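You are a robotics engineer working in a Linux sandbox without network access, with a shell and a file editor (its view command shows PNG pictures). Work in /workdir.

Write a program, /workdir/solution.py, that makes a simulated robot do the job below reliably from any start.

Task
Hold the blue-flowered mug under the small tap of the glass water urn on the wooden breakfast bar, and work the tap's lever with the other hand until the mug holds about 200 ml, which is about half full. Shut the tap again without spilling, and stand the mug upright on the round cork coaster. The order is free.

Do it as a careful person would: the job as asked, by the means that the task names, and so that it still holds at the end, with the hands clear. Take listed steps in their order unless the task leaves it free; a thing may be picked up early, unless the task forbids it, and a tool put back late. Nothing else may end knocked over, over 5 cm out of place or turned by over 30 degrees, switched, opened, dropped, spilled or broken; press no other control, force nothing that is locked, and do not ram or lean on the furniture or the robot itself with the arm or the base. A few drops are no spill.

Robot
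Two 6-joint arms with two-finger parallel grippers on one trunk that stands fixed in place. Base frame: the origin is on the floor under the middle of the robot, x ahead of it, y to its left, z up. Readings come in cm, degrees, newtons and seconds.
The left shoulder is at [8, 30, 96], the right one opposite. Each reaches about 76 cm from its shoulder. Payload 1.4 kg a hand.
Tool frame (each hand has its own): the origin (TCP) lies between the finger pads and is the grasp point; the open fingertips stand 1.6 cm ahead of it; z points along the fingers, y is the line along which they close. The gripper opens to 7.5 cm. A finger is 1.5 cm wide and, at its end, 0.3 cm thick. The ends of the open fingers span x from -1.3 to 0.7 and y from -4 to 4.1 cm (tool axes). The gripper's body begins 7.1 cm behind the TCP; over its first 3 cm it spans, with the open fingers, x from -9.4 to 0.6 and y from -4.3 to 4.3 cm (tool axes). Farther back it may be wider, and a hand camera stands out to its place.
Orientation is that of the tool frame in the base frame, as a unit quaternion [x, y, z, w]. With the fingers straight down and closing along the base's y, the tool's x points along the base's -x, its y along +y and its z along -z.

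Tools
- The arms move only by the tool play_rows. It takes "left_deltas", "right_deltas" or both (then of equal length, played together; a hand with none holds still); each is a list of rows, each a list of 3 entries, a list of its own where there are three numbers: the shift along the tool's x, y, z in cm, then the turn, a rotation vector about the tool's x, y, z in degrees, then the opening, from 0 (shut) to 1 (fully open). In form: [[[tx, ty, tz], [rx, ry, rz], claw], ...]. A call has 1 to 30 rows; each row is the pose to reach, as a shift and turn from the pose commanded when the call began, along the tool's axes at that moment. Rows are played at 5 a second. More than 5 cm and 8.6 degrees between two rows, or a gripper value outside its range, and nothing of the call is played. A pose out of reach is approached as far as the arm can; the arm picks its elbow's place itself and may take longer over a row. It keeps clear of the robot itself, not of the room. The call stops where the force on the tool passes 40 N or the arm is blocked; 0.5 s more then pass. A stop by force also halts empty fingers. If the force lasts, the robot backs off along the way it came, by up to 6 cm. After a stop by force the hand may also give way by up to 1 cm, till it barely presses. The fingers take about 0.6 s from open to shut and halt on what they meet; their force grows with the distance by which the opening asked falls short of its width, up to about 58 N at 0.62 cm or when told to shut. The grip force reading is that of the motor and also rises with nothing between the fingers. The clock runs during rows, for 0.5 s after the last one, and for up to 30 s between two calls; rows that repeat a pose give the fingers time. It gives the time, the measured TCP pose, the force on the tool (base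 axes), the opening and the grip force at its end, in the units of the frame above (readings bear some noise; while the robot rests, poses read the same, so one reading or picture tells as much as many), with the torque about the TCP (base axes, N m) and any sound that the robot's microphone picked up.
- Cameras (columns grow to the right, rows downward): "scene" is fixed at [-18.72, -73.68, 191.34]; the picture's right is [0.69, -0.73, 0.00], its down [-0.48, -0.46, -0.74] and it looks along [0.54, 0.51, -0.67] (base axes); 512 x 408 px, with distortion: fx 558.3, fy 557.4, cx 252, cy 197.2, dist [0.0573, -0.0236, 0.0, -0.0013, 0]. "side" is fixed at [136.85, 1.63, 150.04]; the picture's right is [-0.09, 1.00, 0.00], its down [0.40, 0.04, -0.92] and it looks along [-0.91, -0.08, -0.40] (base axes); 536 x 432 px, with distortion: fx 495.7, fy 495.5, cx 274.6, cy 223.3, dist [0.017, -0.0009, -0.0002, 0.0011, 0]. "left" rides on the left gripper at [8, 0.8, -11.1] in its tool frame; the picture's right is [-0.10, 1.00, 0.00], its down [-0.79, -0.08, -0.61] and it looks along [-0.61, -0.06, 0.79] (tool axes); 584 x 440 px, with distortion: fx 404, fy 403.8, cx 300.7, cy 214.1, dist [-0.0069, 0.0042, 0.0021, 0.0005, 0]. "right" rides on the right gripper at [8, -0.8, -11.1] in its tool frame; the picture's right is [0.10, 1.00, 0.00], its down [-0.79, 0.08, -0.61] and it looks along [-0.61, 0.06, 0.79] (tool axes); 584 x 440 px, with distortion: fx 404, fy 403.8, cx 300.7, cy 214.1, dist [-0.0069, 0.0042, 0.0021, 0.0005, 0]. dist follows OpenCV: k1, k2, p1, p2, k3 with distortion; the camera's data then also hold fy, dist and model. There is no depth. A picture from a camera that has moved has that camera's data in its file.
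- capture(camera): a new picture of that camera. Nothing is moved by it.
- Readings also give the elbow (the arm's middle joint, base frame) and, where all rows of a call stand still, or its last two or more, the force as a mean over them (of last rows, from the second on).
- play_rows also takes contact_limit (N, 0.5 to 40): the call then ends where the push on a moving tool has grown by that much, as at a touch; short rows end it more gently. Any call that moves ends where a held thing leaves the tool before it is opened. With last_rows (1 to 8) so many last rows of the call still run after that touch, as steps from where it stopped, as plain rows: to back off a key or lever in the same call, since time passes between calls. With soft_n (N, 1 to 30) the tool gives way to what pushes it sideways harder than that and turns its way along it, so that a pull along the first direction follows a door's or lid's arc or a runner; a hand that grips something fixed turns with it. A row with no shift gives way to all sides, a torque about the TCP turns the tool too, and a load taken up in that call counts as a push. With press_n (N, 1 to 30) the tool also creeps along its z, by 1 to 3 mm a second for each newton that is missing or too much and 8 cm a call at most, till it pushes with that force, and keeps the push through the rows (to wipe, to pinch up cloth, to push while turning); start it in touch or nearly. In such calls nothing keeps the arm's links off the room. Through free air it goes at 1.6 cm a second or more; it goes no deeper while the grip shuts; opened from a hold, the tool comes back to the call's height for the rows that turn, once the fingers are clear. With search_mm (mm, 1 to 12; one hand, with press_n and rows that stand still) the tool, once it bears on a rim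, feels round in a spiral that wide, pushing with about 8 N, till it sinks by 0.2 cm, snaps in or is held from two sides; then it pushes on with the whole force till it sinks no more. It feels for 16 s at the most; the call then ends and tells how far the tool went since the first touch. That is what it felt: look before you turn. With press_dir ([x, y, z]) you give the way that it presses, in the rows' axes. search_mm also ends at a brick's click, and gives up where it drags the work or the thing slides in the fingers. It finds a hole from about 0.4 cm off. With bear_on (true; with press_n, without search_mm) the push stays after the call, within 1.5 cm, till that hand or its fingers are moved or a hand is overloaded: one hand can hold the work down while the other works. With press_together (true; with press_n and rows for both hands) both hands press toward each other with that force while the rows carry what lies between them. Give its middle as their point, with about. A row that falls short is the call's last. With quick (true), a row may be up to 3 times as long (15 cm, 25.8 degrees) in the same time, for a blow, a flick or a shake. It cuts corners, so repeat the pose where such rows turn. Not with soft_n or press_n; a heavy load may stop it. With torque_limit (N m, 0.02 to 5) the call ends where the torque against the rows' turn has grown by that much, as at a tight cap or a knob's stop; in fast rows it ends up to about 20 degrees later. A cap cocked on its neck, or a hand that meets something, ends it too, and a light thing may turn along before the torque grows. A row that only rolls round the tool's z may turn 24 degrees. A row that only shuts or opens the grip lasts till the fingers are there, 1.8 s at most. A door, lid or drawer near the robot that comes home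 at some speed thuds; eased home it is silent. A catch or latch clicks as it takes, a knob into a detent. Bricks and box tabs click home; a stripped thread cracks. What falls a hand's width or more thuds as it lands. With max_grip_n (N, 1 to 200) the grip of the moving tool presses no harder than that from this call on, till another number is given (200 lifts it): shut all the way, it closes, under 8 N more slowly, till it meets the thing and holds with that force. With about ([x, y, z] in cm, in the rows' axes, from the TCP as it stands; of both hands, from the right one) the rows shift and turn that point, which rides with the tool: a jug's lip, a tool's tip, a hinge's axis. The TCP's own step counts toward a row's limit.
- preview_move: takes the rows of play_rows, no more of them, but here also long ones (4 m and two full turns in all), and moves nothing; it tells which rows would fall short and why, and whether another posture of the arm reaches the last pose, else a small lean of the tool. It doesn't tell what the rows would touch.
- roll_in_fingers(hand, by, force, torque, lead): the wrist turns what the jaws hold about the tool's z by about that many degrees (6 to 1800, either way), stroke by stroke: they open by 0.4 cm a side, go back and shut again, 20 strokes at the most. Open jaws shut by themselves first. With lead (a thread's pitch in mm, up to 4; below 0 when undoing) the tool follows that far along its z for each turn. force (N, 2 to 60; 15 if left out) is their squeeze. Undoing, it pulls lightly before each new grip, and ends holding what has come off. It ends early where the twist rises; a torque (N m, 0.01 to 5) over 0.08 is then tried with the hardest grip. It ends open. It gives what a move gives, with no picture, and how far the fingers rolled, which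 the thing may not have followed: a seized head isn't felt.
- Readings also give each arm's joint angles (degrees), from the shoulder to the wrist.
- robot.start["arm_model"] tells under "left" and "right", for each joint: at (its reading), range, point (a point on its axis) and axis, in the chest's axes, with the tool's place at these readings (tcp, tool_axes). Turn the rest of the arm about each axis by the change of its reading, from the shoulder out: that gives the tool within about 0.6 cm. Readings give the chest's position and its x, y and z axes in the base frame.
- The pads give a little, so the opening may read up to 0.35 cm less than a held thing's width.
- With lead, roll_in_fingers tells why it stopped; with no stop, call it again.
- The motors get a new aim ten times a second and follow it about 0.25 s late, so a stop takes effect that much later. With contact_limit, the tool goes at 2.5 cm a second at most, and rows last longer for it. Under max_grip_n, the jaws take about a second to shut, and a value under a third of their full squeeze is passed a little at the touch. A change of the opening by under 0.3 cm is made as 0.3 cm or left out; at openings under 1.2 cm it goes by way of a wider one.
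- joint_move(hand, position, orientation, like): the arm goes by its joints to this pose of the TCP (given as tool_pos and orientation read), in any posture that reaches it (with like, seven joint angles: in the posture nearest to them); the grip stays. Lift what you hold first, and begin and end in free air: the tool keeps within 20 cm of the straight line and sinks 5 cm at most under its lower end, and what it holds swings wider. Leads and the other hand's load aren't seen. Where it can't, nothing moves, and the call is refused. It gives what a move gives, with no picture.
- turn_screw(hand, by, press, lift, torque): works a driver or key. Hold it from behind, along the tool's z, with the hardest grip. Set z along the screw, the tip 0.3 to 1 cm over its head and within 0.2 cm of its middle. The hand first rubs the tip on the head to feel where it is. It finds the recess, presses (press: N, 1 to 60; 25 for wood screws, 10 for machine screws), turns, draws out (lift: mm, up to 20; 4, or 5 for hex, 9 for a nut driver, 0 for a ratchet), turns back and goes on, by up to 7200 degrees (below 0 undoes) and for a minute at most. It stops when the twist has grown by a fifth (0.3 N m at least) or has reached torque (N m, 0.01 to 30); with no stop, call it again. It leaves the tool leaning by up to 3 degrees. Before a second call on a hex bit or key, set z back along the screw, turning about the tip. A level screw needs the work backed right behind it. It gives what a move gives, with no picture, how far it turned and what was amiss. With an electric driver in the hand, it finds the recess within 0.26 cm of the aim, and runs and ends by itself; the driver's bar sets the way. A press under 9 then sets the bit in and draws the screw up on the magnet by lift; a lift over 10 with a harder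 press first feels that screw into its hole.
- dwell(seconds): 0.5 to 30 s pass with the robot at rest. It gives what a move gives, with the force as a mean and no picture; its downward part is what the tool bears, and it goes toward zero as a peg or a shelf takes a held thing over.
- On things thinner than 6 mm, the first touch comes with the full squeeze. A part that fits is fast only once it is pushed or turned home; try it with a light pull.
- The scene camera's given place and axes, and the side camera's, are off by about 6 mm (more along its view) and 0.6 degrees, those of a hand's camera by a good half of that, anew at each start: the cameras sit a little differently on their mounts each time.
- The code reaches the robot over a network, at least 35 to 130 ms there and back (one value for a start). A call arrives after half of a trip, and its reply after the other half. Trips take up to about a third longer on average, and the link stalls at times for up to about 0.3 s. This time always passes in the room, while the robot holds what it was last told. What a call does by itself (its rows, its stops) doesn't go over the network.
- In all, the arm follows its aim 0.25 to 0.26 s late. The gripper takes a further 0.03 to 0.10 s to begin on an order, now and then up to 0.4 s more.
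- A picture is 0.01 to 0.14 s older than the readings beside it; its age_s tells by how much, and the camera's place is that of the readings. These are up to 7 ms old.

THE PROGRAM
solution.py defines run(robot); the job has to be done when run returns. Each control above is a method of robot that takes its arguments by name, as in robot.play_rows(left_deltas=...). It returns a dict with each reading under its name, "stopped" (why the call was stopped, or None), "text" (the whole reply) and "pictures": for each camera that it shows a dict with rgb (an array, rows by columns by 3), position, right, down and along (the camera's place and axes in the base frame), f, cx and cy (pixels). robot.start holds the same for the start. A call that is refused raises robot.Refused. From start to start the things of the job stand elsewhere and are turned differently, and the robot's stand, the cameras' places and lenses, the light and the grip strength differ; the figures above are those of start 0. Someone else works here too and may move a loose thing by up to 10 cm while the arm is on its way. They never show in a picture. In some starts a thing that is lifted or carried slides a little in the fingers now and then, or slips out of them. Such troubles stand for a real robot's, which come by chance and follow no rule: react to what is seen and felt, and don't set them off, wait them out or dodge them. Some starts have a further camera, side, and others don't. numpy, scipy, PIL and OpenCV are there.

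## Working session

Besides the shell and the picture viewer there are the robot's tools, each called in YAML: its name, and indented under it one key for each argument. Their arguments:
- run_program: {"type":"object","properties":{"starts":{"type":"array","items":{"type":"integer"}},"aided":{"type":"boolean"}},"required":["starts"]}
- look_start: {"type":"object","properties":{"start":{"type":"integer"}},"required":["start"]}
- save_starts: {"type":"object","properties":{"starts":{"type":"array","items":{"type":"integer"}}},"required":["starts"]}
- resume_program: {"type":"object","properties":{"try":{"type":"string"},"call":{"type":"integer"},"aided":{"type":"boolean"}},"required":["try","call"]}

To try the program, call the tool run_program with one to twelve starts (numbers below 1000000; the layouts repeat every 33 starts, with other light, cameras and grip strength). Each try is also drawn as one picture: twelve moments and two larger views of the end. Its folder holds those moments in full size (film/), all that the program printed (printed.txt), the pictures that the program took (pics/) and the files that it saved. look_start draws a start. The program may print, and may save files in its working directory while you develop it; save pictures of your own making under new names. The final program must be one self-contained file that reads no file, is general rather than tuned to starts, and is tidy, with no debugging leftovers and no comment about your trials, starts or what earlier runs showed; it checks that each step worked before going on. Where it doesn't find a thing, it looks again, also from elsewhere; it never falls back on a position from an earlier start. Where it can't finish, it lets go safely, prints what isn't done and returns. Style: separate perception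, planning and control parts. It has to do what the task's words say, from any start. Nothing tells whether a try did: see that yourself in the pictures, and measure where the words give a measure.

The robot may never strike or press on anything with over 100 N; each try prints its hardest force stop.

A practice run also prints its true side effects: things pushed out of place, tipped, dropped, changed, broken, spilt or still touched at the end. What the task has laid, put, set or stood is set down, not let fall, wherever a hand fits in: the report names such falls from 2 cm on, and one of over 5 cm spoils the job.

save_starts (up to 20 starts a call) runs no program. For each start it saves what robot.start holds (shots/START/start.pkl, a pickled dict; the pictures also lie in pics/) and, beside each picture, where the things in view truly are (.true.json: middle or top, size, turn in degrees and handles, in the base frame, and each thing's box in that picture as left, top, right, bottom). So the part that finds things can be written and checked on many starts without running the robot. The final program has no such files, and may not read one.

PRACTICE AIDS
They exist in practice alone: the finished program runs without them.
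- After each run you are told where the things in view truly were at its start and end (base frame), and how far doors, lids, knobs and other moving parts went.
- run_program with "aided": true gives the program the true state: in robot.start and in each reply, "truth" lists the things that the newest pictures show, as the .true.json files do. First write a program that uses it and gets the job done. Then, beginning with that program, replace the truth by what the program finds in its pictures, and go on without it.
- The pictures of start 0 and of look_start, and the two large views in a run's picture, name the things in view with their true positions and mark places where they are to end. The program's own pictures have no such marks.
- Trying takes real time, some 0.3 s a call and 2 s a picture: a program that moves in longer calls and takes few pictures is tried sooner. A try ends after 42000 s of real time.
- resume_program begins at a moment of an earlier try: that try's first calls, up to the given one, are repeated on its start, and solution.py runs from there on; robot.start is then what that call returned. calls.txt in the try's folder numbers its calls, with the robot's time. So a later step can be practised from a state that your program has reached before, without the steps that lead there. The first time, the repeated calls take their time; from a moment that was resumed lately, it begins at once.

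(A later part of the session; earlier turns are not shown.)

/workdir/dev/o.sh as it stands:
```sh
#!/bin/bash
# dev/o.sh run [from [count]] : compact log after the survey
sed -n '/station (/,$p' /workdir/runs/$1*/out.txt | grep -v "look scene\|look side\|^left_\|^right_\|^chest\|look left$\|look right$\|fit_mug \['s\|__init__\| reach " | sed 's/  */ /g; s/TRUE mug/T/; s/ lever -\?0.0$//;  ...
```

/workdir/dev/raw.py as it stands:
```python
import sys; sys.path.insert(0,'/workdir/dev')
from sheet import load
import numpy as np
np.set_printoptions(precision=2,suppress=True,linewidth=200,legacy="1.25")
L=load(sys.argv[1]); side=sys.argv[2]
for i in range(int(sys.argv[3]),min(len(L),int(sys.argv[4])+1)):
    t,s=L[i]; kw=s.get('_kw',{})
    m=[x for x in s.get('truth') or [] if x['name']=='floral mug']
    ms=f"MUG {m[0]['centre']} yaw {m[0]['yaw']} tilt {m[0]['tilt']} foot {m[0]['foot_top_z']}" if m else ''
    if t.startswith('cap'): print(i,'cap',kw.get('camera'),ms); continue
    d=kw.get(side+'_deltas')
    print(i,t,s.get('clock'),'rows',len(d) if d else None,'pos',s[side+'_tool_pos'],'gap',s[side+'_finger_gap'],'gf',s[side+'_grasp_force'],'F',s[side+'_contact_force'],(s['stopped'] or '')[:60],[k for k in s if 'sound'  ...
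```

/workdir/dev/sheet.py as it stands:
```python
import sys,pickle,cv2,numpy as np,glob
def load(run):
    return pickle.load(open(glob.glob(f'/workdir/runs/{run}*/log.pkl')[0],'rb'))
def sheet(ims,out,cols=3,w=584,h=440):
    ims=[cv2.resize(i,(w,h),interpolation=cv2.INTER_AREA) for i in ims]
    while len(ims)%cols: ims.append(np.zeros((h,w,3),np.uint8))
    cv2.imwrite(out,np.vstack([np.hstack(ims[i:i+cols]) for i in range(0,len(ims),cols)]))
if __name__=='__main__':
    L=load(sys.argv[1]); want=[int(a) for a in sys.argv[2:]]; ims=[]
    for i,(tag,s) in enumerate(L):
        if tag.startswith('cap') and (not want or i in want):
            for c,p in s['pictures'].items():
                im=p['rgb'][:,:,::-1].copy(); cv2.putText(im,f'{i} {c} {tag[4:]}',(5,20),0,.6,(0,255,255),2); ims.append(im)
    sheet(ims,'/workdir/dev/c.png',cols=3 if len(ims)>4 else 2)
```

```bash
cd /workdir; cat src/60_control.py src/65_mug_control.py src/67_tap_control.py src/70_job.py
```

```text
# =====================================================================
# Control: the arms
# =====================================================================

FULL_GAP = 7.5
ROW, CALL_END = 0.2, 0.6  # seconds that a row takes, and that pass after a call's last one
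LONGEST_LEAD = 7.0  # an arm that trails its command by much more counts as blocked


class Hand:
    """One hand. Poses are true poses; the command leads them by what the soft joints give to load and friction."""

    def __init__(self, body, side):
        self.body, self.side, self.arm = body, side, body.rig.arms[side]
        self.opening = FULL_GAP
        self.centre = np.zeros(3)  # of the weight borne, in the tool frame
        self.start_anew()

    def start_anew(self):
        """Takes the present pose for the commanded one, as the robot does after a stop."""
        self.weight, self.arm.bend = 0.0, np.zeros(6)
        self.goal, self.wanted = self.pose, self.joints
        self.trim, self.drift = np.zeros(6), np.zeros(6)
        self.aim, self.aim_known = read_pose(self.body.reading, self.side), False

    @property
    def pose(self):
        return self.arm.true(read_pose(self.body.reading, self.side))

    @property
    def joints(self):
        return self.arm.joints(self.pose)

    @property
    def gap(self):
        return self.body.reading[f"{self.side}_finger_gap"]

    @property
    def twist(self):
        """The torque on the tool about the vertical."""
        return self.body.reading[f"{self.side}_ft_torque"][2]

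    @property
    def balls(self):
        return self.arm.balls(self.joints, self.gap)

    def command(self, pose):
        """The next pose to command so that the tool goes to this one."""
        arm = self.arm
        self.goal = arm.attainable(pose)
        q = arm.joints(self.goal)
        self.drift = np.clip(self.drift + (q + self.trim - self.wanted) / 0.2, -1, 1)
        self.wanted = q + self.trim
        sag = arm.sag(self.goal, self.weight, self.centre)
        arm.bend = sag * (0, 0, 0, -0.28, -0.28, -0.28)
        lead = self.trim + sag + self.drift * arm.friction(q)
        far = apart(arm.pose(q + lead - arm.bend), self.goal)[0]
        return arm.as_read(q + lead * LONGEST_LEAD / max(far, LONGEST_LEAD))

    def commands(self, poses, weight=None):
        """Commands for a pose a row, while the weight borne changes evenly to the one given."""
        weights = np.linspace(self.weight, self.weight if weight is None else weight, len(poses) + 1)[1:]
        return [self.command(pose) for pose, self.weight in zip(poses, weights)]

    def rows(self, aims):
        """Commanded poses in the robot's own terms."""
        return [[step[:3, 3].tolist(), rotvec(step[:3, :3]).tolist(), self.opening / FULL_GAP] for step in inverse(self.aim) @ aims]

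    def follow(self, poses, weight=None):
        self.body.play({self.side: self.commands(poses, weight)})

    def sweep(self, corners):
        """Poses, one a row, along straight lines between joint angles."""
        self.trim[:] = 0
        poses = []
        for a, b in zip(corners, corners[1:]):
            fine = self.arm.pose(np.linspace(a, b, 21))
            rows = 20 * max(max(far / 3.2, angle / 6.5) for far, angle in map(apart, fine, fine[1:]))
            poses += list(self.arm.pose(np.linspace(a, b, int(rows) + 2))[1:])
        return poses + poses[-1:]

    def reach(self, goal, cm=1.2, within=0.25, weight=None):
        """Goes straight to the goal, and takes up what friction leaves of the move."""
        goal = self.arm.attainable(goal)
        self.follow(between(self.goal, goal, cm, 4.0) + [goal], weight)
        for _ in range(4):
            far, angle = apart(self.pose, goal)
            if far < within and angle < 1.2:
                return
            error = self.arm.joints(goal) - self.joints
            self.trim = np.clip(self.trim + np.clip(error, -1, 1) * (np.abs(error) > 0.1), -2.5, 2.5)
            self.follow([goal] * 2)

    def fingers(self, opening):
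        self.opening = opening
        self.body.play({self.side: [self.aim] * 2})
        return self.gap


class Body:
    """The link to the robot: it plays rows for the hands and takes pictures."""

    def __init__(self, robot):
        self.robot, self.rig, self.reading = robot, Rig(robot.start), robot.start
        self.hands = {side: Hand(self, side) for side in SIDES}
        self.fixed_cameras = [name for name in self.rig.mounts if name not in SIDES]
        self.scene = None

    @property
    def clock(self):
        return self.reading["clock"]

    def play(self, commands):
        """Plays one commanded pose a row for each hand named."""
        rows = {}
        for side, poses in commands.items():
            rows[side] = [self.hands[side].aim]
            for pose in poses:
                rows[side] += between(rows[side][-1], pose, 4.8, 8.4)
        count = max(map(len, rows.values()))
        for first in range(1, count, 30):
            aims = {side: np.array(poses + poses[-1:] * count)[first:min(first + 30, count)] for side, poses in rows.items()}
            try:
                self.reading = self.robot.play_rows(**{f"{side}_deltas": self.hands[side].rows(aims[side]) for side in aims})
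            except self.robot.Refused as refusal:
                raise Trouble(f"a move was refused ({refusal})") from refusal
            for side in aims:
                self.hands[side].aim = aims[side][-1]
            why = self.reading["stopped"] or next((key for key in self.reading if "out of reach" in key), None)
            if why:
                for hand in self.hands.values():
                    hand.start_anew()
                raise Trouble(f"a move ended early ({why})")

    def look(self, name):
        """A new picture, with what the arms and the urn hide in it."""
        picture = self.robot.capture(camera=name)["pictures"][name]
        view = self.rig.view(name, picture, self.hands[name].gap if name in SIDES else None)
        for side in SIDES:
            if side != name:
                view.cover_balls(*self.hands[side].balls)
        if self.scene:
            hide_behind_urn(view, self.scene.urn)
        return view

    def fixed_looks(self):
        return [self.look(name) for name in self.fixed_cameras]

    def obstacles(self, side):
        return [self.scene.from_furniture, self.scene.from_tap, self.scene.from_mug, from_balls(*self.hands[other(side)].balls)]

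    def go(self, side, goal):
        """Takes an empty hand to the goal, round whatever is in the way."""
        hand = self.hands[side]
        if apart(hand.goal, goal) > (0.1, 0.1):
            route = plan_route(hand.arm, hand.goal, goal, RESTS[side], self.obstacles(side), max(hand.gap, hand.opening))
            hand.follow(hand.sweep(route))

    def rest(self, side):
        """Takes an empty hand out of the way; where it comes to stand tells where its command lies."""
        hand = self.hands[side]
        self.go(side, RESTS[side])
        if not hand.aim_known:
            hand.aim, hand.aim_known = hand.aim @ inverse(hand.goal) @ hand.pose, True

    def vantages(self, side, target, distance, elevation):
        obstacles, hand = self.obstacles(side), self.hands[side]
        return plan_vantages(hand.arm, self.rig.camera(side), hand.joints, target, obstacles,
                             [obstacles[0], obstacles[-1]], distance, elevation)

    def visit(self, side, target, distance, elevation, count):
        """Takes a hand to some vantages on the target, one after the other."""
        for vantage in self.vantages(side, target, distance, elevation)[:count]:
            try:
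                self.go(side, vantage)
            except NoWay:
                continue
            yield vantage


# =====================================================================
# Control: looking round
# =====================================================================

# For the left hand, and mirrored for the right: place, heading, pitch, roll and opening.
FIRST_TOUR = [((36, 38, 120), 20, 50, 95, FULL_GAP), ((34, 18, 122), 0, 55, 105, 0), ((34, 28, 134), -5, 70, 110, 0),
              ((36, 24, 116), -10, 42, 45, FULL_GAP), ((36, 26, 118), -35, 55, 0, FULL_GAP),
              ((34, 26, 117), 0, 42, -75, 0), ((34, 34, 118), -15, 50, 75, 0)]
SECOND_TOUR = [((36, 44, 122), 5, 58, 90, FULL_GAP), ((35, 20, 127), 10, 64, 100, 0), ((36, 22, 119), -20, 52, 60, 0),
               ((38, 32, 119), -25, 52, 10, 0), ((32, 30, 120), -5, 55, 95, 0)]


def mirrored(side, place, heading, pitch, roll):
    sign = 1 if side == "left" else -1
    return frame(np.multiply(place, (1, sign, 1)), hand_axes(sign * heading, pitch, sign * roll))


def raise_hands(body):
    """Draws both hands back from the bar and lifts them over it."""
    commands = {}
    for side, hand in body.hands.items():
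        y = hand.pose[1, 3]
        corners = [hand.pose, frame((28, y, 90), hand.pose[:3, :3]), frame((28, y, 104), hand_axes(0, 20)),
                   mirrored(side, (30, 34, 116), 0, 50, 30)]
        commands[side] = hand.commands(smoothed(corners, 3.0, 6.0, 1))
    body.play(commands)


def tour(body, stops):
    """Pictures from both hands at each of the stops."""
    views = []
    for *where, opening in stops:
        commands = {}
        for side, hand in body.hands.items():
            hand.opening = opening
            commands[side] = hand.commands(hand.sweep([hand.joints, hand.arm.joints(mirrored(side, *where))]))
        body.play(commands)
        views += [body.look(side) for side in SIDES]
    return views


def survey(body):
    """Calibrates the arms and cameras, and finds the things of the job."""
    views = []
    raise_hands(body)
    for stops in (FIRST_TOUR, SECOND_TOUR):
        fresh = tour(body, stops) + body.fixed_looks()
        views += fresh
        pairs = matched_sights(views)
        if not pairs or min(body.rig.calibrate(views, pairs).values()) < 30:
            continue
        bar = find_bar(views, pairs)
        urn = find_urn(views, bar) if bar else None
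        if urn is None:
            continue
        for view in fresh:
            hide_behind_urn(view, urn)
        coaster, mug = find_coaster(fresh, bar), find_mug(fresh, bar)
        if coaster is not None and mug is not None:
            body.scene = Scene(bar, urn, coaster, mug)
            for hand in body.hands.values():
                hand.goal = hand.pose
            return
    raise Trouble("the urn, the mug and the coaster were not all found")


def search(body, find, last_place, free_sides):
    """Looks for a thing all over the bar, from more and more places, till it is found."""
    for turn_number in range(4):
        views = []
        for side in free_sides:
            vantages = body.vantages(side, last_place, 38.0, 40.0)
            if vantages:
                body.go(side, vantages[2 * turn_number % len(vantages)])
                views.append(body.look(side))
                body.rest(side)
        found = find(views + body.fixed_looks(), body.scene.bar)
        if found is not None:
            return found
    raise Trouble("a thing is not to be seen on the bar")


# =====================================================================
# Control: handling the mug
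# =====================================================================

MUG_WEIGHT, WATER_WEIGHT = 2.3, 0.0098  # N, and N per ml
EMPTY_GAP, WIDEST_GAP = 0.12, 1.8  # the fingers' gap on the mug or the lever lies between these


class Carrier:
    """Takes, carries and sets down the mug, handing it on by way of the bar where one grip will not do."""

    def __init__(self, body):
        self.body, self.scene = body, body.scene
        self.grip = self.pattern = None
        self.in_hand = None  # the mug's pose in the holding tool's frame
        self.floor = None  # the bar's height as the holding hand finds it
        self.water = 0.0

    @property
    def hand(self):
        return self.body.hands[self.grip.side]

    @property
    def weight(self):
        return MUG_WEIGHT + WATER_WEIGHT * self.water

    def off_coaster(self, mug):
        return np.linalg.norm((mug[:3, 3] - self.scene.coaster)[:2])

    def ground(self, mug):
        """The height of the coaster over the bar, if the mug is above it."""
        return COASTER_HEIGHT * (self.off_coaster(mug) < COASTER_RADIUS + MUG_FOOT)

    def lifted(self, mug):
        """The mug's pose, upright and just clear of the bar and of the coaster if that is near."""
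        near = self.off_coaster(mug) < COASTER_RADIUS + MUG_FOOT + 3
        return frame((*mug[:2, 3], self.floor + LIFT + COASTER_HEIGHT * near), turn(2, bearing(mug[:3, 0])))

    def sight(self, side, handle=False):
        """Measures the standing mug with a hand's camera; returns how far it is from where it was expected."""
        view = self.body.look(side)
        mug = fit_mug([view], self.scene.mug, shift=1.3, height=0.5)
        if mug is None:
            raise Trouble("the mug is not where it was")
        if handle:
            turned = with_handle([view] + self.body.fixed_looks(), mug, trust=0.25)
            mug = mug if turned is None else turned
        far, angle = apart(mug, self.scene.mug)
        self.scene.mug = mug
        return far, angle

    def pick_up(self, grip):
        body, hand = self.body, self.body.hands[grip.side]
        body.rest(other(grip.side))
        hand.opening = OPENING
        body.go(grip.side, hand.arm.attainable(grip.short_of(self.scene.mug @ grip.tool(), STAND_OFF)))
        if self.sight(grip.side, handle=True)[1] > 20:
            raise Trouble("the mug's handle is not where it was")
        for _ in range(3):
            hand.reach(grip.short_of(self.scene.mug @ grip.tool(), HOVER), within=0.4)
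            if self.sight(grip.side)[0] < 0.7:
                break
        else:
            raise Trouble("the mug does not keep its place")
        mug = self.scene.mug
        self.grip, self.in_hand, self.floor = grip, inverse(grip.tool()), mug[2, 3] - self.ground(mug)
        hand.reach(mug @ grip.tool(), cm=0.7)
        if not EMPTY_GAP < hand.fingers(0.0) < WIDEST_GAP:
            raise Trouble("the fingers missed the mug")
        view = body.look(grip.side)
        seated = fit_mug([view], mug, tilt=2.0 if grip.flank else 0.1, shift=0.4, height=0.15)
        mug = mug if seated is None else seated
        self.in_hand, self.pattern = inverse(hand.pose) @ mug, Pattern(view, mug)
        hand.centre = carry(self.in_hand, (0.3, 0, 4.5))
        hand.reach(shifted(hand.goal, LIFT * UP), cm=0.3, within=0.5, weight=self.weight)
        self.check_hold()

    def check_hold(self):
        """Measures how the mug lies in the fingers now."""
        hand = self.hand
        mug = self.pattern.follow(self.body.look(hand.side), hand.pose @ self.in_hand, hand.pose)
        if mug is None or hand.gap < EMPTY_GAP or apart(mug @ self.grip.tool(), hand.pose)[1] > 14:
            raise Trouble("the mug has slipped")
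        self.scene.mug, self.in_hand = mug, inverse(hand.pose) @ mug

    def hold_at(self, mug):
        """Brings the held mug to a nearby pose."""
        self.hand.reach(mug @ inverse(self.in_hand), cm=0.6, within=0.35, weight=self.weight)
        self.scene.mug = self.hand.pose @ self.in_hand

    def carry_along(self, poses):
        """Carries the mug low over the bar and checks the hold on the way, more often when there is water in it."""
        corners = [self.hand.goal @ self.in_hand] + [self.lifted(pose) for pose in poses]
        way = [pose for a, b in zip(corners, corners[1:]) for pose in between(a, b, 2.0, 8.0)]
        for piece in np.array_split(way, np.ceil(len(way) / (3 if self.water else 7))):
            piece = smoothed([self.hand.goal @ self.in_hand, *piece], 1.1, 4.1, 5)
            self.hand.follow([pose @ inverse(self.in_hand) for pose in piece])
            self.check_hold()
        self.hold_at(corners[-1])

    def set_down(self):
        """Lowers the mug till it bears its own weight, lets go and draws back."""
        if self.grip is None:
            return
        hand, grip = self.hand, self.grip
        if hand.opening == 0 and hand.gap > EMPTY_GAP:
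            mug = hand.goal @ self.in_hand
            self.scene.mug = frame((*mug[:2, 3], self.floor + self.ground(mug)), turn(2, bearing(mug[:3, 0])))
            hand.follow(smoothed([hand.goal, self.scene.mug @ inverse(self.in_hand)], 0.35, 2.0, 3))
            hand.follow([shifted(hand.goal, -0.2 * UP)] * 6, weight=0.0)
        self.grip, hand.weight = None, 0.0
        hand.fingers(OPENING)
        hand.follow(smoothed([hand.goal] + [grip.short_of(hand.pose, cm) for cm in (1.0, STAND_OFF)], 1.0, 4.0, 1))

    def bring(self, goal, grip=None):
        """Carries the mug to the goal pose: held with the grip, or else held in any way in which it can be set down there."""
        for _ in range(8):
            roadmap = Roadmap(self.body.rig.arms, self.scene, goal[:3, 3], self.water > 0)
            ends = roadmap.standing[1]
            if grip:
                ends = roadmap.nodes(grip)[1, np.abs(wrap(roadmap.yaws - bearing(goal[:3, 0]))) < 15]
            first_grip, poses, arrives = roadmap.first_leg(self.grip, ends)
            if self.grip is None:
                self.pick_up(first_grip)
            if arrives and grip:
                poses[-1] = goal
            self.carry_along(poses[1:] or poses)
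            if arrives:
                return
            self.set_down()
            self.sight(first_grip.side, handle=True)
        raise Trouble("the mug does not get there")

    def coaster_in(self, view):
        """Where the coaster is, measured against the mug in the same picture."""
        scene = self.scene
        mug = fit_mug([view], scene.mug, tilt=1.0, shift=1.3, height=1.1)
        if mug is None:
            return None
        view.cover(mug_hull(mug), np.linalg.norm(mug[:3, 3] - view.eye) - MUG_RIM)
        skew = (mug - scene.mug)[:3, 3]
        top = self.floor + COASTER_HEIGHT if self.grip else scene.mug[2, 3]
        coaster = fit_coaster([view], np.r_[scene.coaster[:2], top] + skew, 1.3)
        return None if coaster is None else coaster - skew

    def sight_coaster(self, free_sides):
        """Looks for the coaster under the mug, then anywhere on the bar; returns how far the mug is from its middle."""
        body, scene = self.body, self.scene
        hand_views = (body.look(side) for side in free_sides for _ in body.visit(side, scene.coaster + 3 * UP, 32.0, 42.0, 3))
        fixed_views = (body.look(name) for name in body.fixed_cameras)
        coaster = next((c for c in map(self.coaster_in, itertools.chain(hand_views, fixed_views)) if c is not None), None)
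        scene.coaster = search(body, find_coaster, scene.coaster, free_sides) if coaster is None else coaster
        return self.off_coaster(scene.mug)

    def stand_on_coaster(self):
        body, scene = self.body, self.scene
        nearer_first = sorted(SIDES, key=lambda side: np.linalg.norm(body.hands[side].arm.base - scene.coaster))
        for _ in range(5):
            if self.grip is None and self.off_coaster(scene.mug) < COASTER_RADIUS:
                if self.sight_coaster(nearer_first) < COASTER_RADIUS - MUG_FOOT:
                    return
            self.bring(frame(scene.coaster))
            helper = other(self.grip.side)
            near = self.sight_coaster([helper]) < 3.0
            body.rest(helper)
            if near:
                self.check_hold()
                self.hold_at(self.lifted(frame(scene.coaster, scene.mug[:3, :3])))
                self.set_down()
        raise Trouble("the mug does not stand well on the coaster")

    def find_mug_again(self):
        self.scene.mug = search(self.body, find_mug, carry(self.scene.mug, (0, 0, 5)), SIDES)


# =====================================================================
# Control: working the tap
# =====================================================================

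TARGET, TOLERANCE = 200.0, 10.0
FIRST_POUR, BLIND_POUR = 100.0, 45.0
DEAD_ANGLE = 3.0  # no water runs below this
USUAL_FLOW = 0.31  # ml a second for each degree beyond it
STOP_TWIST = 0.4  # N m, clearly more than the lever's friction


class Filler:
    """Fills the held mug in a few pours, looking at the water and learning the flow between them."""

    def __init__(self, carrier):
        self.carrier, self.body, self.scene = carrier, carrier.body, carrier.scene
        self.urn = self.scene.urn  # as the lever hand's camera sees it
        self.station = None
        self.dose = 0.0  # degrees beyond the dead angle, times seconds
        self.flow = USUAL_FLOW
        self.on_lever = self.tap_lost = False

    @property
    def hand(self):
        return self.body.hands[other(self.station.grip.side)]

    def inspect(self):
        """Looks at the tap and the mug together and brings the mug under the spout; returns the lever's angle and the water seen."""
        body, carrier, side = self.body, self.carrier, self.hand.side
        carrier.check_hold()
        if abs(self.scene.mug[2, 3] - carrier.lifted(self.scene.mug)[2, 3]) > 0.5:
            carrier.hold_at(carrier.lifted(self.scene.mug))
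        for _ in body.visit(side, carry(self.scene.mug, MUG_HEIGHT * UP), 24.0, 50.0, 5):
            for _ in range(3):
                view = body.look(side)
                urn, mug = fit_urn([view], self.urn), fit_mug([view], self.scene.mug, tilt=2.0, shift=1.3, height=1.1)
                if urn is None or mug is None:
                    break
                self.urn = urn
                error = (carry(urn, FILL_SPOT) - mug[:3, 3]) * (1, 1, 0)
                if np.linalg.norm(error) < 0.8:
                    return lever_angle(view, urn), water_in(view, mug)
                carrier.hold_at(carrier.lifted(shifted(self.scene.mug, error)))
        self.tap_lost = True
        raise Trouble("the mug is not seen under the tap")

    def take_lever(self, angle):
        hand = self.hand
        hand.opening = 3.0
        self.body.go(hand.side, drawn_back(self.station.lever(self.urn, angle), 4.5))
        urn = fit_urn([self.body.look(hand.side)], self.urn, turned=0.7, shift=0.5, height=0.4)
        self.urn = self.urn if urn is None else urn
        grasp = self.station.lever(self.urn, angle)
        hand.reach(drawn_back(grasp, 3.5), within=0.4)
        self.on_lever = True
        hand.reach(grasp, cm=0.8, within=0.3)
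        if not EMPTY_GAP < hand.fingers(0.0) < WIDEST_GAP:
            self.tap_lost = True
            raise Trouble("the fingers missed the lever")

    def leave_lever(self):
        if self.on_lever:
            self.hand.fingers(3.0)
            self.hand.follow(between(self.hand.goal, drawn_back(self.hand.goal, 5.0), 1.0, 4.0))
            self.on_lever = False

    def heading(self):
        """The hand's heading, counted from the shut lever's."""
        return wrap(bearing(self.hand.pose[:3, 2]) - bearing(-self.urn[:3, 0]))

    def swing(self, start, end, rows):
        self.hand.follow([self.station.lever(self.urn, angle) for angle in np.linspace(start, end, rows + 1)[1:]])

    def shut(self, stop, lag):
        """Turns the lever back to the given heading, and on till its stop is felt."""
        for extra in (1.5, 2.7, 3.9, 5.1):
            with suppress(Trouble):
                now = self.heading()
                self.swing(now, stop - lag - extra, max(int((now - stop) / 7), 0) + 2)
                if self.heading() < stop + 0.7 and self.hand.twist > STOP_TWIST:
                    return

    def pour(self, volume):
        """Opens the tap for as long as the volume takes, while the holding arm takes up the weight."""
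        body, carrier, holder = self.body, self.carrier, self.carrier.hand
        self.take_lever(0.0)
        carrier.check_hold()
        stop = self.heading()
        angle = asked = float(np.clip(DEAD_ANGLE + volume / self.flow / 2.5, 10.0, self.station.angle))
        rows, opened = int(asked / 7) + 2, body.clock
        try:
            self.swing(0.0, asked, rows)
            opened, angle = body.clock, self.heading() - stop
            flow = self.flow * max(angle - DEAD_ANGLE, 0.4 * asked)
            while (left := volume / flow - (body.clock - opened) - rows * ROW - CALL_END) > CALL_END and holder.gap > EMPTY_GAP:
                count = int(np.clip(round((left - CALL_END) / ROW), 1, 20))
                poured = flow * (body.clock - opened + count * ROW + CALL_END + rows * ROW / 2)
                holder.follow([holder.goal] * count, carrier.weight + WATER_WEIGHT * poured)
        finally:
            self.shut(stop, float(np.clip(asked - angle, 0.0, 3.0)))
            dose = max(angle - DEAD_ANGLE, 0.0) * (body.clock - opened)
            self.dose += dose
            carrier.water += self.flow * dose
        self.leave_lever()

    def fill(self):
        body, carrier, scene = self.body, self.carrier, self.scene
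        if self.tap_lost:
            self.urn = scene.urn = search(body, find_urn, carry(scene.urn, SPOUT), SIDES)
            self.tap_lost = False
        self.station = plan_station(body.rig.arms, scene)
        body.rest(self.hand.side)
        carrier.bring(self.station.mug(scene.urn), self.station.grip)
        shut_look = 0.0  # the angle at which the lever is seen when it is on its stop
        for _ in range(10):
            angle, water = self.inspect()
            if self.dose and angle > shut_look + DEAD_ANGLE + 1:
                self.take_lever(angle)
                self.shut(self.heading() - angle + shut_look, 1.0)
                self.leave_lever()
                shut_look += 1.0
                continue
            if not self.dose:
                shut_look = np.clip(angle, 0.0, DEAD_ANGLE)
            seen = water is not None and 0.4 < water / max(carrier.water, 1.0) < 2.5
            if seen:
                carrier.water, self.flow = water, water / self.dose
            if carrier.water > TARGET - TOLERANCE:
                body.rest(self.hand.side)
                return
            missing = TARGET - carrier.water
            self.pour(missing if seen else min(missing, BLIND_POUR if self.dose else FIRST_POUR))
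        raise Trouble("the mug does not fill")


# =====================================================================
# The job
# =====================================================================

ATTEMPTS = 12


def withdraw(body, carrier, filler):
    """Leaves the lever, sets the mug down if it is held, and takes both hands away, as far as each of these works."""
    steps = [filler.leave_lever, carrier.set_down] + [partial(body.rest, side) for side in SIDES]
    for step in steps:
        for _ in range(3):
            with suppress(Trouble):
                step()
                break


def run(robot):
    body = Body(robot)
    try:
        survey(body)
    except Trouble as trouble:
        print(f"Nothing is done, as {trouble}.")
        return
    carrier = Carrier(body)
    filler = Filler(carrier)
    todo = [("fill the mug", filler.fill), ("stand it on the coaster", carrier.stand_on_coaster)]
    for attempt in range(ATTEMPTS):
        try:
            if attempt:
                carrier.find_mug_again()
            while todo:
                todo[0][1]()
                todo.pop(0)
        except Trouble as trouble:
            print(f"Could not {todo[0][0]} this time, as {trouble}.")
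        withdraw(body, carrier, filler)
        if not todo:
            print(f"The mug stands on the coaster with about {carrier.water:.0f} ml of water.")
            return
    print("Not done: " + "; ".join(name for name, _ in todo) + ".")
```

```bash
cd /workdir; dev/o.sh 031_start135 | cut -c1-220 | tail -n +231; python3 dev/raw.py 031_start135 left 104 120; ls runs/031_start135
```

```text
 #217 [370.5] look left T [62.09 2.12 95. ] yaw 123.0 tilt 0
 fit_mug ['left'] [0. 0. -0.13 0.01 -0.01] 0.72 64 0.94 42.0
 #217 [370.5] sight [60.9 3.12 95.14] yaw 122 tilt 0.0
 #220 [374.8] fingers left 0.0 gap 0.77 F [-2.6, -0.6, 0.5] off [0.08 0.09 0.14]
 #221 [374.8] look left T [62.09 2.12 95. ] yaw 123.0 tilt 0
 fit_mug ['left'] [0.01 0. 0.06 -0.26 -0.02] 0.71 72 0.92 39.0
 #224 [377.9] look left T [62.29 2.12 96.8 ] yaw 123.0 tilt 2
 pattern [0.08 0.2 -0.02 0.01 -0.01 0. ] 1.0 855
 #224 [377.9] check_hold [61.09 3.19 96.72] yaw 122 tilt 0.8 in hand [0.05 -0.18 -0.18] [-0.41 -0.18 -0.07]
#224 [377.9] carry_along
STOP 225 stopped in row 6 (left hand): the held thing left the tool; the commanded pose is now the measured one
PRINT Could not fill the mug this time, as a move ended early (stopped in row 6 (left hand): the held thing left the tool; the commanded pose is now the measured one).
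#225 [380.1] set_down
 #226 [381.5] fingers left 4.4 gap 4.42 F [2.3, 0.0, 2.0] off [0. -0. -0.01]
#229 [388.7] find_mug_again
 #231 [393.0] look left T [61.06 4.1 95. ] yaw 122.0 tilt 0
 #234 [401.6] look right T [61.06 4.1 95. ] yaw 122.0 tilt 0
 find_mug 4.96
 fit_mug 4 [-0. -0. -0.11 0.24 -0.28] 0.71 346 0.99 192.0
 fit_mug ['left'] [0. 0. -0.51 -0.17 0.15] 0.59 83 1.0 48.0
 fit_mug ['right'] [-0. -0. -0.21 -0.16 0.51] 0.75 88 1.0 48.0
 handle 122.0 0.81 -0.63
 station (2.534216207049973, Station(grip='left', pitch=65, flank=0, heading=180.0), yaw=-70.0, pitch=80, angle=35))
 legs 82 [('l', 65, 0, 180, [62.0, 1.0], 122)]
#237 [405.9] pick_up 'left', pitch=65, flank=0, heading=180.0)
 #239 [410.3] look left T [61.06 4.1 95. ] yaw 122.0 tilt 0
 fit_mug ['left'] [0.01 0. 0.83 0.55 0.4 ] 0.73 72 0.94 48.0
 fit_mug ['left'] [0.01 0. 0.03 0. -0. ] 0.75 72 0.94 48.0
 handle -2.0 0.46 -0.1
 #241 [410.3] sight [59.97 5.04 95.21] yaw 120 tilt 0.0
 #243 [412.5] look left T [61.06 4.1 95. ] yaw 122.0 tilt 0
 fit_mug ['left'] [0. 0. 0. 0.06 -0.1 ] 0.7 64 0.93 42.0
 #243 [412.5] sight [59.91 5.01 95.11] yaw 120 tilt 0.0
 #246 [416.7] fingers left 0.0 gap 0.74 F [-4.6, 0.2, 0.4] off [0.24 0.16 0.06]
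 #247 [416.7] look left T [61.1 4.07 95. ] yaw 120.0 tilt 0
 fit_mug ['left'] [0.01 0. 0.01 -0.37 -0.03] 0.67 73 0.93 39.0
 #250 [419.8] look left T [60.97 3.85 96.8 ] yaw 119.0 tilt 2
 pattern [0.13 -0.22 0.03 -0. -0. -0.01] 1.0 846
 #250 [419.8] check_hold [59.96 4.87 96.8 ] yaw 119 tilt 0.8 in hand [0.03 -0.1 -0.12] [-0.36 -0.27 -0.22]
#250 [419.8] carry_along
 #252 [422.5] look left T [62.88 0.02 97.5 ] yaw 110.0 tilt 2
 pattern [0.33 -0.07 0.06 -0. -0.02 0. ] 0.99 846
 #252 [422.5] check_hold [61.99 1.02 97.41] yaw 110 tilt 1.2 in hand [0.02 -0.03 -0.11] [-0.27 -0.2 -0.55]
#254 [424.6] inspect
 #255 [424.6] look left T [62.88 0.02 97. ] yaw 110.0 tilt 1
 pattern [-0.01 0.14 0.07 0. -0.01 -0. ] 1.0 846
 #255 [424.6] check_hold [62.05 1.31 96.89] yaw 110 tilt 0.4 in hand [0.04 -0.03 -0.13] [-0.34 -0.34 -0.56]
 #257 [430.2] look right T [62.88 0.12 96.9 ] yaw 110.0 tilt 1
 fit_urn ['right'] [-0.3 0.23 -0.34 0.05] 0.66 97
 fit_mug ['right'] [-1.99 -0.38 -1.41 -0.17 0.96] 0.96 80 1.0 47.0
 #260 [432.7] look right T [62.18 1.12 96.6 ] yaw 110.0 tilt 1
 fit_urn ['right'] [-0.08 0.05 0.03 0.02] 0.65 97
 fit_mug ['right'] [-1.74 -0.34 -1.29 -0.36 0.93] 0.95 74 1.0 43.0
 lever 0.0 1.1
 water [(1.85, 0.07), (6.3, 0.18)] lowest [1.75]
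 #260 [432.7] inspect (0.0, 201.18108692836776) expected 199 dose 638 urn [64.85 1.17 95.14] yaw 180 tilt 0.0
#261 [438.3] stand_on_coaster
 legs 76 [('l', 65, 0, 180, [64.0, 20.0], 125)]
#261 [438.3] carry_along
 #263 [441.7] look left T [62.95 5.26 96.8 ] yaw 125.0 tilt 1
 pattern [-0.22 0.02 0.04 -0. 0.01 0. ] 0.99 846
 #263 [441.7] check_hold [61.85 6.49 96.7 ] yaw 125 tilt 0.2 in hand [0.04 -0.08 -0.13] [-0.47 -0.36 -0.39]
 #265 [444.4] look left T [63.05 10.66 97.4 ] yaw 125.0 tilt 2
 pattern [0.01 2.4 -0.1 0.02 -0.01 0. ] 0.97 846
 #265 [444.4] check_hold [61.94 11.87 97.3 ] yaw 125 tilt 1.9 in hand [0.34 -0.06 -0.4 ] [-0.37 -2.77 -0.36]
 #267 [447.1] look left T [63.15 17.16 97.2 ] yaw 125.0 tilt 23
 pattern [0.09 14.94 -0.15 0.06 -0.01 -0.08] 0.85 846
PRINT Could not stand it on the coaster this time, as the mug has slipped.
#267 [447.1] set_down
 #270 [452.3] fingers left 4.4 gap 4.45 F [-1.2, 0.5, 2.4] off [0.24 0.22 0.89]
#272 [457.9] find_mug_again
 #274 [462.2] look left T [63.11 19.12 95.7 ] yaw 117.0 tilt 0
 #277 [472.0] look right T [63.11 19.12 95.7 ] yaw 117.0 tilt 0
 find_mug 4.93
 fit_mug 4 [-0.01 -0. 0.35 0.5 0.29] 0.56 341 0.99 192.0
 fit_mug ['left'] [-0. 0. -0.61 -0.08 0.04] 0.53 79 1.0 48.0
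 fit_mug ['right'] [0. 0. 0.23 -0.21 0.22] 0.6 82 1.0 48.0
 handle 116.0 0.78 -0.3
#280 [477.5] stand_on_coaster
 #282 [482.0] look left T [63.11 19.12 95.7 ] yaw 117.0 tilt 0
 fit_mug ['left'] [-0.66 -0.43 0.36 1.06 0.67] 0.89 84 0.99 46.0
 fit_coaster ['left'] [-0.05 0.07 0.08] 0.91 36
 #282 [482.0] coaster_in [63.98 20.23 95.47] mug [63.07 19.91 95.39] TRUE [64.4, 19.6, 95.3]
#282 [482.0] set_down
PRINT The mug stands on the coaster with about 201 ml of water.
END 486.1 284 114
104 play_rows 176.0 rows None pos [59.39, 8.01, 105.4] gap 0.74 gf 50.4 F [5.4, -1.3, -2.0]  [] MUG [61.6, 3.2, 102.1] yaw 110.0 tilt 1 foot [96.9, 107.3]
105 play_rows 177.2 rows None pos [59.39, 8.02, 105.4] gap 0.74 gf 50.0 F [6.0, -0.7, -1.7]  [] MUG [61.6, 3.2, 102.1] yaw 110.0 tilt 1 foot [96.9, 107.3]
106 cap left MUG [61.6, 3.2, 102.1] yaw 110.0 tilt 1 foot [96.9, 107.3]
107 play_rows 179.3 rows None pos [59.39, 8.02, 105.4] gap 0.74 gf 50.2 F [3.7, -0.9, -2.9]  [] MUG [61.6, 3.2, 102.1] yaw 110.0 tilt 1 foot [96.9, 107.3]
108 play_rows 183.9 rows 20 pos [59.46, 8.0, 105.49] gap 0.74 gf 50.2 F [4.8, -0.6, -2.9]  [] MUG [61.7, 3.2, 102.2] yaw 110.0 tilt 2 foot [97.0, 107.4]
109 play_rows 187.5 rows 15 pos [59.46, 7.87, 105.86] gap 0.74 gf 49.7 F [2.3, -0.6, -3.1]  [] MUG [61.1, 4.7, 101.4] yaw 110.0 tilt 21 foot [94.4, 108.4]
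110 play_rows 189.4 rows None pos [59.46, 7.88, 105.92] gap 0.74 gf 50.0 F [3.6, -0.8, -2.9]  [] MUG [61.1, 4.7, 101.4] yaw 110.0 tilt 22 foot [94.4, 108.5]
111 play_rows 190.6 rows None pos [59.45, 7.85, 105.94] gap 0.74 gf 49.9 F [3.0, -0.4, -5.0]  [] MUG [61.1, 4.7, 101.4] yaw 110.0 tilt 22 foot [94.4, 108.5]
112 play_rows 192.2 rows None pos [59.45, 7.84, 105.97] gap 0.74 gf 50.2 F [2.6, -0.8, -3.7]  [] MUG [61.0, 4.7, 101.5] yaw 110.0 tilt 22 foot [94.3, 108.6]
113 cap left MUG [61.0, 4.7, 101.5] yaw 110.0 tilt 22 foot [94.3, 108.6]
114 play_rows 194.3 rows 7 pos [59.46, 7.63, 106.0] gap 0.74 gf 49.3 F [7.4, -0.6, 1.2]  [] MUG [61.0, 4.6, 101.5] yaw 110.0 tilt 24 foot [94.3, 108.8]
115 play_rows 196.1 rows 6 pos [59.4, 7.76, 105.64] gap 0.74 gf 50.0 F [-3.4, 0.1, -1.0]  [] MUG [61.0, 4.7, 101.5] yaw 110.0 tilt 23 foot [94.3, 108.7]
116 play_rows 197.3 rows 2 pos [59.3, 8.08, 104.98] gap 4.45 gf 0.8 F [1.7, 0.5, 1.3]  [] MUG [60.9, 5.4, 101.2] yaw 109.0 tilt 17 foot [94.5, 107.8]
117 play_rows 200.3 rows 12 pos [56.0, 16.73, 107.41] gap 4.45 gf 0.0 F [-2.5, -1.3, -3.5]  [] MUG [60.8, 7.0, 100.0] yaw 105.0 tilt 0 foot [95.0, 105.0]
118 play_rows 203.7 rows 14 pos [32.16, 41.0, 110.84] gap 4.45 gf 0.1 F [1.9, 0.5, 3.3]  [] MUG [60.8, 7.0, 100.0] yaw 105.0 tilt 0 foot [95.0, 105.0]
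119 play_rows 209.4 rows None pos [32.14, 41.0, 110.82] gap 4.45 gf 0.0 F [1.8, 0.9, 1.9]  [] MUG [60.8, 7.0, 100.0] yaw 105.0 tilt 0 foot [95.0, 105.0]
120 play_rows 213.6 rows 18 pos [44.91, 15.19, 117.61] gap 4.45 gf 0.0 F [-6.7, -1.8, -5.7]  [] MUG [60.8, 7.0, 100.0] yaw 105.0 tilt 0 foot [95.0, 105.0]
calls.txt
film
film.png
log.pkl
out.txt
pics
printed.txt
rig.pkl
solution.py
```

```bash
cd /workdir; cat runs/031_start135/out.txt | head -60 | cut -c1-400; cat dev/log.py; cat dev/raw.py
```

```text
  #0 [0.0] __init__ None
  #3 [6.2] look left
  #4 [6.2] look right
  #6 [8.7] look left
  #7 [8.7] look right
  #9 [10.9] look left
  #10 [10.9] look right
  #12 [14.1] look left
  #13 [14.1] look right
  #15 [16.3] look left
  #16 [16.3] look right
  #18 [20.7] look left
  #19 [20.7] look right
  #21 [26.7] look left
  #22 [26.7] look right
  #23 [26.7] look scene
  #24 [26.7] look side
  #24 [26.7] calibrate {'left': 965, 'right': 955} [array([-0.17,  0.25, -0.03,  2.38,  1.66,  2.53]), array([ 0.17,  0.05, -0.08, -0.48,  0.08, -4.38])]
   fit_urn 16 [-0.53  0.9   1.16 -0.1 ] 0.58 1616
   find_coaster 0.89
   fit_coaster ['left', 'right', 'left', 'right', 'left', 'right', 'left', 'right', 'left', 'right', 'left', 'right', 'left', 'right', 'scene', 'side'] [-0.07 -0.08 -0.17] 0.52 571
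   find_mug 9.3
   fit_mug 16 [-0.   -0.01 -0.28 -0.81 -0.07] 0.68 753 0.99 443.0
   fit_mug ['left'] [ 0.  0. -0. -0. -0.] 0.0 0 0.0 0.0
   fit_mug ['right'] [ 0.    0.   -0.25 -0.28  0.26] 0.84 88 1.0 48.0
   fit_mug ['left'] [-0.    0.   -0.05  0.07 -0.06] 0.81 50 0.94 35.0
   fit_mug ['right'] [ 0.  0. -0. -0. -0.] 0.0 0 0.0 0.0
   fit_mug ['left'] [ 0.  0. -0. -0. -0.] 0.0 0 0.0 0.0
   fit_mug ['right'] [ 0.01  0.    0.01 -0.22  0.12] 0.61 88 1.0 48.0
   fit_mug ['left'] [-0.    0.    0.37  0.33 -0.07] 0.99 48 0.99 31.0
   fit_mug ['right'] [ 0.    0.   -0.07 -0.15  0.08] 0.78 51 1.0 39.0
   fit_mug ['left'] [-0.    0.   -0.    0.24 -0.01] 0.65 88 0.95 48.0
   fit_mug ['right'] [-0.   -0.   -0.03  0.06  0.1 ] 0.96 25 1.0 3.0
   fit_mug ['left'] [ 0.  0. -0. -0. -0.] 0.0 0 0.0 0.0
   fit_mug ['right'] [ 0.   -0.   -0.26  0.1   0.06] 0.84 71 1.0 48.0
   fit_mug ['left'] [ 0.  0. -0. -0. -0.] 0.0 0 0.0 0.0
   fit_mug ['right'] [ 0.    0.   -0.19 -0.09  0.19] 0.8 67 1.0 48.0
   fit_mug ['scene'] [ 0.    0.   -0.2  -0.25 -0.05] 0.69 88 1.0 48.0
   fit_mug ['side'] [-0.    0.    0.02  0.12 -0.09] 0.95 88 0.97 48.0
   handle 158.0 1.88 -0.95
   station (2.534216207049973, Station(grip=Grip(side='left', pitch=65, flank=0, heading=180.0), yaw=-70.0, pitch=80, angle=35))
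   legs 165 [('r', 55, 0, 180, [59.0, -9.0], 158), ('l', 65, 0, 180, [62.0, 1.0], 113)]
#25 [42.3] pick_up Grip(side='right', pitch=55, flank=0, heading=180.0)
  #28 [50.0] look right TRUE mug [ 67.8  -25.18  95.  ] yaw 154.0 tilt 0 lever 0.0
   fit_mug ['right'] [ 0.    0.   -0.33 -1.03 -0.18] 0.29 71 0.8 48.0
PRINT Could not fill the mug this time, as the mug is not where it was.
#28 [50.0] set_down
#29 [53.3] find_mug_again
  #31 [58.0] look left TRUE mug [ 67.8  -25.18  95.  ] yaw 154.0 tilt 0 lever 0.0
  #34 [66.8] look right TRUE mug [ 67.8  -25.18  95.  ] yaw 154.0 tilt 0 lever 0.0
  #36 [71.0] look scene TRUE mug [ 67.8  -25.18  95.  ] yaw 154.0 tilt 0
  #37 [71.0] look side TRUE mug [ 67.8  -25.18  95.  ] yaw 154.0 tilt 0
   find_mug 4.11
   fit_mug 4 [ 0.   -0.   -0.01 -0.21  0.07] 0.63 338 0.99 192.0
   fit_mug ['left'] [ 0.   -0.   -0.54 -0.06  0.18] 0.77 74 0.98 48.0
   fit_mug ['right'] [ 0.   -0.   -0.11  0.07  0.1 ] 0.77 88 1.0 48.0
   fit_mug ['scene'] [ 0.    0.    0.08 -0.5  -0.1 ] 0.66 88 1.0 48.0
   fit_mug ['side'] [-0.    0.    0.18  0.19 -0.15] 0.9 88 0.94 48.0
   handle 154.0 0.64 -0.27
   station (2.534216207049973, Station(grip=Grip(side='left', pitch=65, flank=0, heading=180.0), yaw=-70.0, pitch=80, angle=35))


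import pickle, time, traceback
np.set_printoptions(precision=2, suppress=True, linewidth=200, legacy="1.25")
_OUT = open("out.txt", "w"); _R = []
def note(*a):
    _OUT.write(" ".join(str(x) for x in a) + "\n"); _OUT.flush()
class Rec:
    def __init__(self, robot):
        self._r = robot; self.start = robot.start; self.Refused = robot.Refused; self.log = [("start", robot.start)]; self.clock = 0; self.marks = []
        self.truth = {t["name"]: t for t in robot.start.get("truth") or []}; self.fresh = set()
    def __getattr__(self, name):
        def call(**kw):
            s = dict(getattr(self._r, name)(**kw)); s["_kw"] = kw
            self.log.append(("cap:" if name == "capture" else name, s)); self.clock = s.get("clock", self.clock)
            self.fresh = {t["name"] for t in s.get("truth") or []}
            self.truth.update({t["name"]: t for t in s.get("truth") or []})
            if s.get("stopped"): note("STOP", len(self.log) - 1, s["stopped"])
            snd = [f"{k}: {v}" for k, v in s.items() if "sound" in k or "hear" in k or "out of reach" in k]
            if snd: note("SOUND", len(self.log) - 1, snd)
            return s
        return call
def _truths():
    r = _R[0]; out = ""
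    if "floral mug" in r.fresh:
        t = r.truth["floral mug"]; out += f" TRUE mug {np.array(t['centre']) - 2.0 * level(t['yaw']) - (0, 0, 5)} yaw {t['yaw']} tilt {t.get('tilt')}"
    if "water filter urn tap" in r.fresh: out += f" lever {r.truth['water filter urn tap']['now']}"
    return out
def _wrap(cls, name, after=None):
    f = getattr(cls, name)
    def g(self, *a, **k):
        r = _R[0]
        if not after: note(f"#{len(r.log) - 1} [{r.clock:.1f}] {name}", *[x for x in a if isinstance(x, (str, float, Grip))])
        out = f(self, *a, **k)
        if after: note(f"  #{len(r.log) - 1} [{r.clock:.1f}] {name}", after(self, out, *a, **k))
        return out
    setattr(cls, name, g)
def _pm(m): return f"{m[:3, 3]} yaw {bearing(m[:3, 0]):.0f} tilt {np.degrees(np.arccos(min(1, m[2, 2]))):.1f}"
for _n in ("pick_up", "carry_along", "set_down", "stand_on_coaster", "find_mug_again"): _wrap(Carrier, _n)
for _n in ("inspect", "take_lever", "pour", "shut"): _wrap(Filler, _n)
def _look(b, v, name):
    r = _R[0]; r.marks.append((len(r.log) - 1, name, v.pose.copy(), None if b.scene is None else (b.scene.mug.copy(), b.scene.coaster.copy(), b.scene.urn.copy()), {s: h.balls for s, h in b.hands.items()}))
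    return name + (_truths() if b.scene else "")
_wrap(Body, "look", _look)
_wrap(Carrier, "sight", lambda c, o, *a, **k: _pm(c.scene.mug))
_wrap(Carrier, "check_hold", lambda c, o: _pm(c.scene.mug) + f" floor {c.floor:.2f} in hand {(c.grip.tool() @ c.in_hand)[:3, 3]} {rotvec((c.grip.tool() @ c.in_hand)[:3, :3])}")
_wrap(Carrier, "coaster_in", lambda c, o, v: f"{o} mug {c.scene.mug[:3, 3]} TRUE {_R[0].truth.get('cork coaster', {}).get('centre')}")
_wrap(Hand, "reach", lambda h, o, goal, **k: f"{h.side} err {h.pose[:3, 3] - goal[:3, 3]} {apart(h.pose, goal)[1]:.1f} trim {h.trim}")
_wrap(Hand, "fingers", lambda h, o, x: f"{h.side} {x} gap {o} F {h.body.reading[h.side + '_contact_force']} off {h.pose[:3, 3] - h.goal[:3, 3]}")
_wrap(Filler, "swing", lambda f, o, a, b, n: f"{a:.1f} -> {b:.1f} got {f.heading():.1f} T {f.body.reading[f.hand.side + '_ft_torque']} F {f.body.reading[f.hand.side + '_contact_force']}")
_wrap(Filler, "inspect", lambda f, o: f"{o} expected {f.carrier.water:.0f} dose {f.dose:.0f} urn {_pm(f.urn)}")
_wrap(Rig, "calibrate", lambda r, o, *a: f"{o} {[r.arms[s].offsets for s in SIDES]}")
_B = []
_wrap(Body, "__init__", lambda b, o, r: _B.append(b))
_print = print
def print(*a): note("PRINT", *a); _print(*a)
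_run = run
def run(robot):
    r = Rec(robot); _R[:] = [r]
    try:
        _run(r)
    except Exception:
        note(traceback.format_exc()); raise
    finally:
        b = _B[0]
        note("END", r.clock, len(r.log), sum(t == "cap:" for t, _ in r.log))
        pickle.dump(r.log, open("log.pkl", "wb"))
        pickle.dump(dict(off={s: b.rig.arms[s].offsets for s in SIDES}, mounts=b.rig.mounts, marks=r.marks, bar=b.scene and b.scene.bar.pose), open("rig.pkl", "wb"))
import sys; sys.path.insert(0,'/workdir/dev')
from sheet import load
import numpy as np
np.set_printoptions(precision=2,suppress=True,linewidth=200,legacy="1.25")
L=load(sys.argv[1]); side=sys.argv[2]
for i in range(int(sys.argv[3]),min(len(L),int(sys.argv[4])+1)):
    t,s=L[i]; kw=s.get('_kw',{})
    m=[x for x in s.get('truth') or [] if x['name']=='floral mug']
    ms=f"MUG {m[0]['centre']} yaw {m[0]['yaw']} tilt {m[0]['tilt']} foot {m[0]['foot_top_z']}" if m else ''
    if t.startswith('cap'): print(i,'cap',kw.get('camera'),ms); continue
    d=kw.get(side+'_deltas')
    print(i,t,s.get('clock'),'rows',len(d) if d else None,'pos',s[side+'_tool_pos'],'gap',s[side+'_finger_gap'],'gf',s[side+'_grasp_force'],'F',s[side+'_contact_force'],(s['stopped'] or '')[:60],[k for k in s if 'sound' in k or 'hear' in k],ms)
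```

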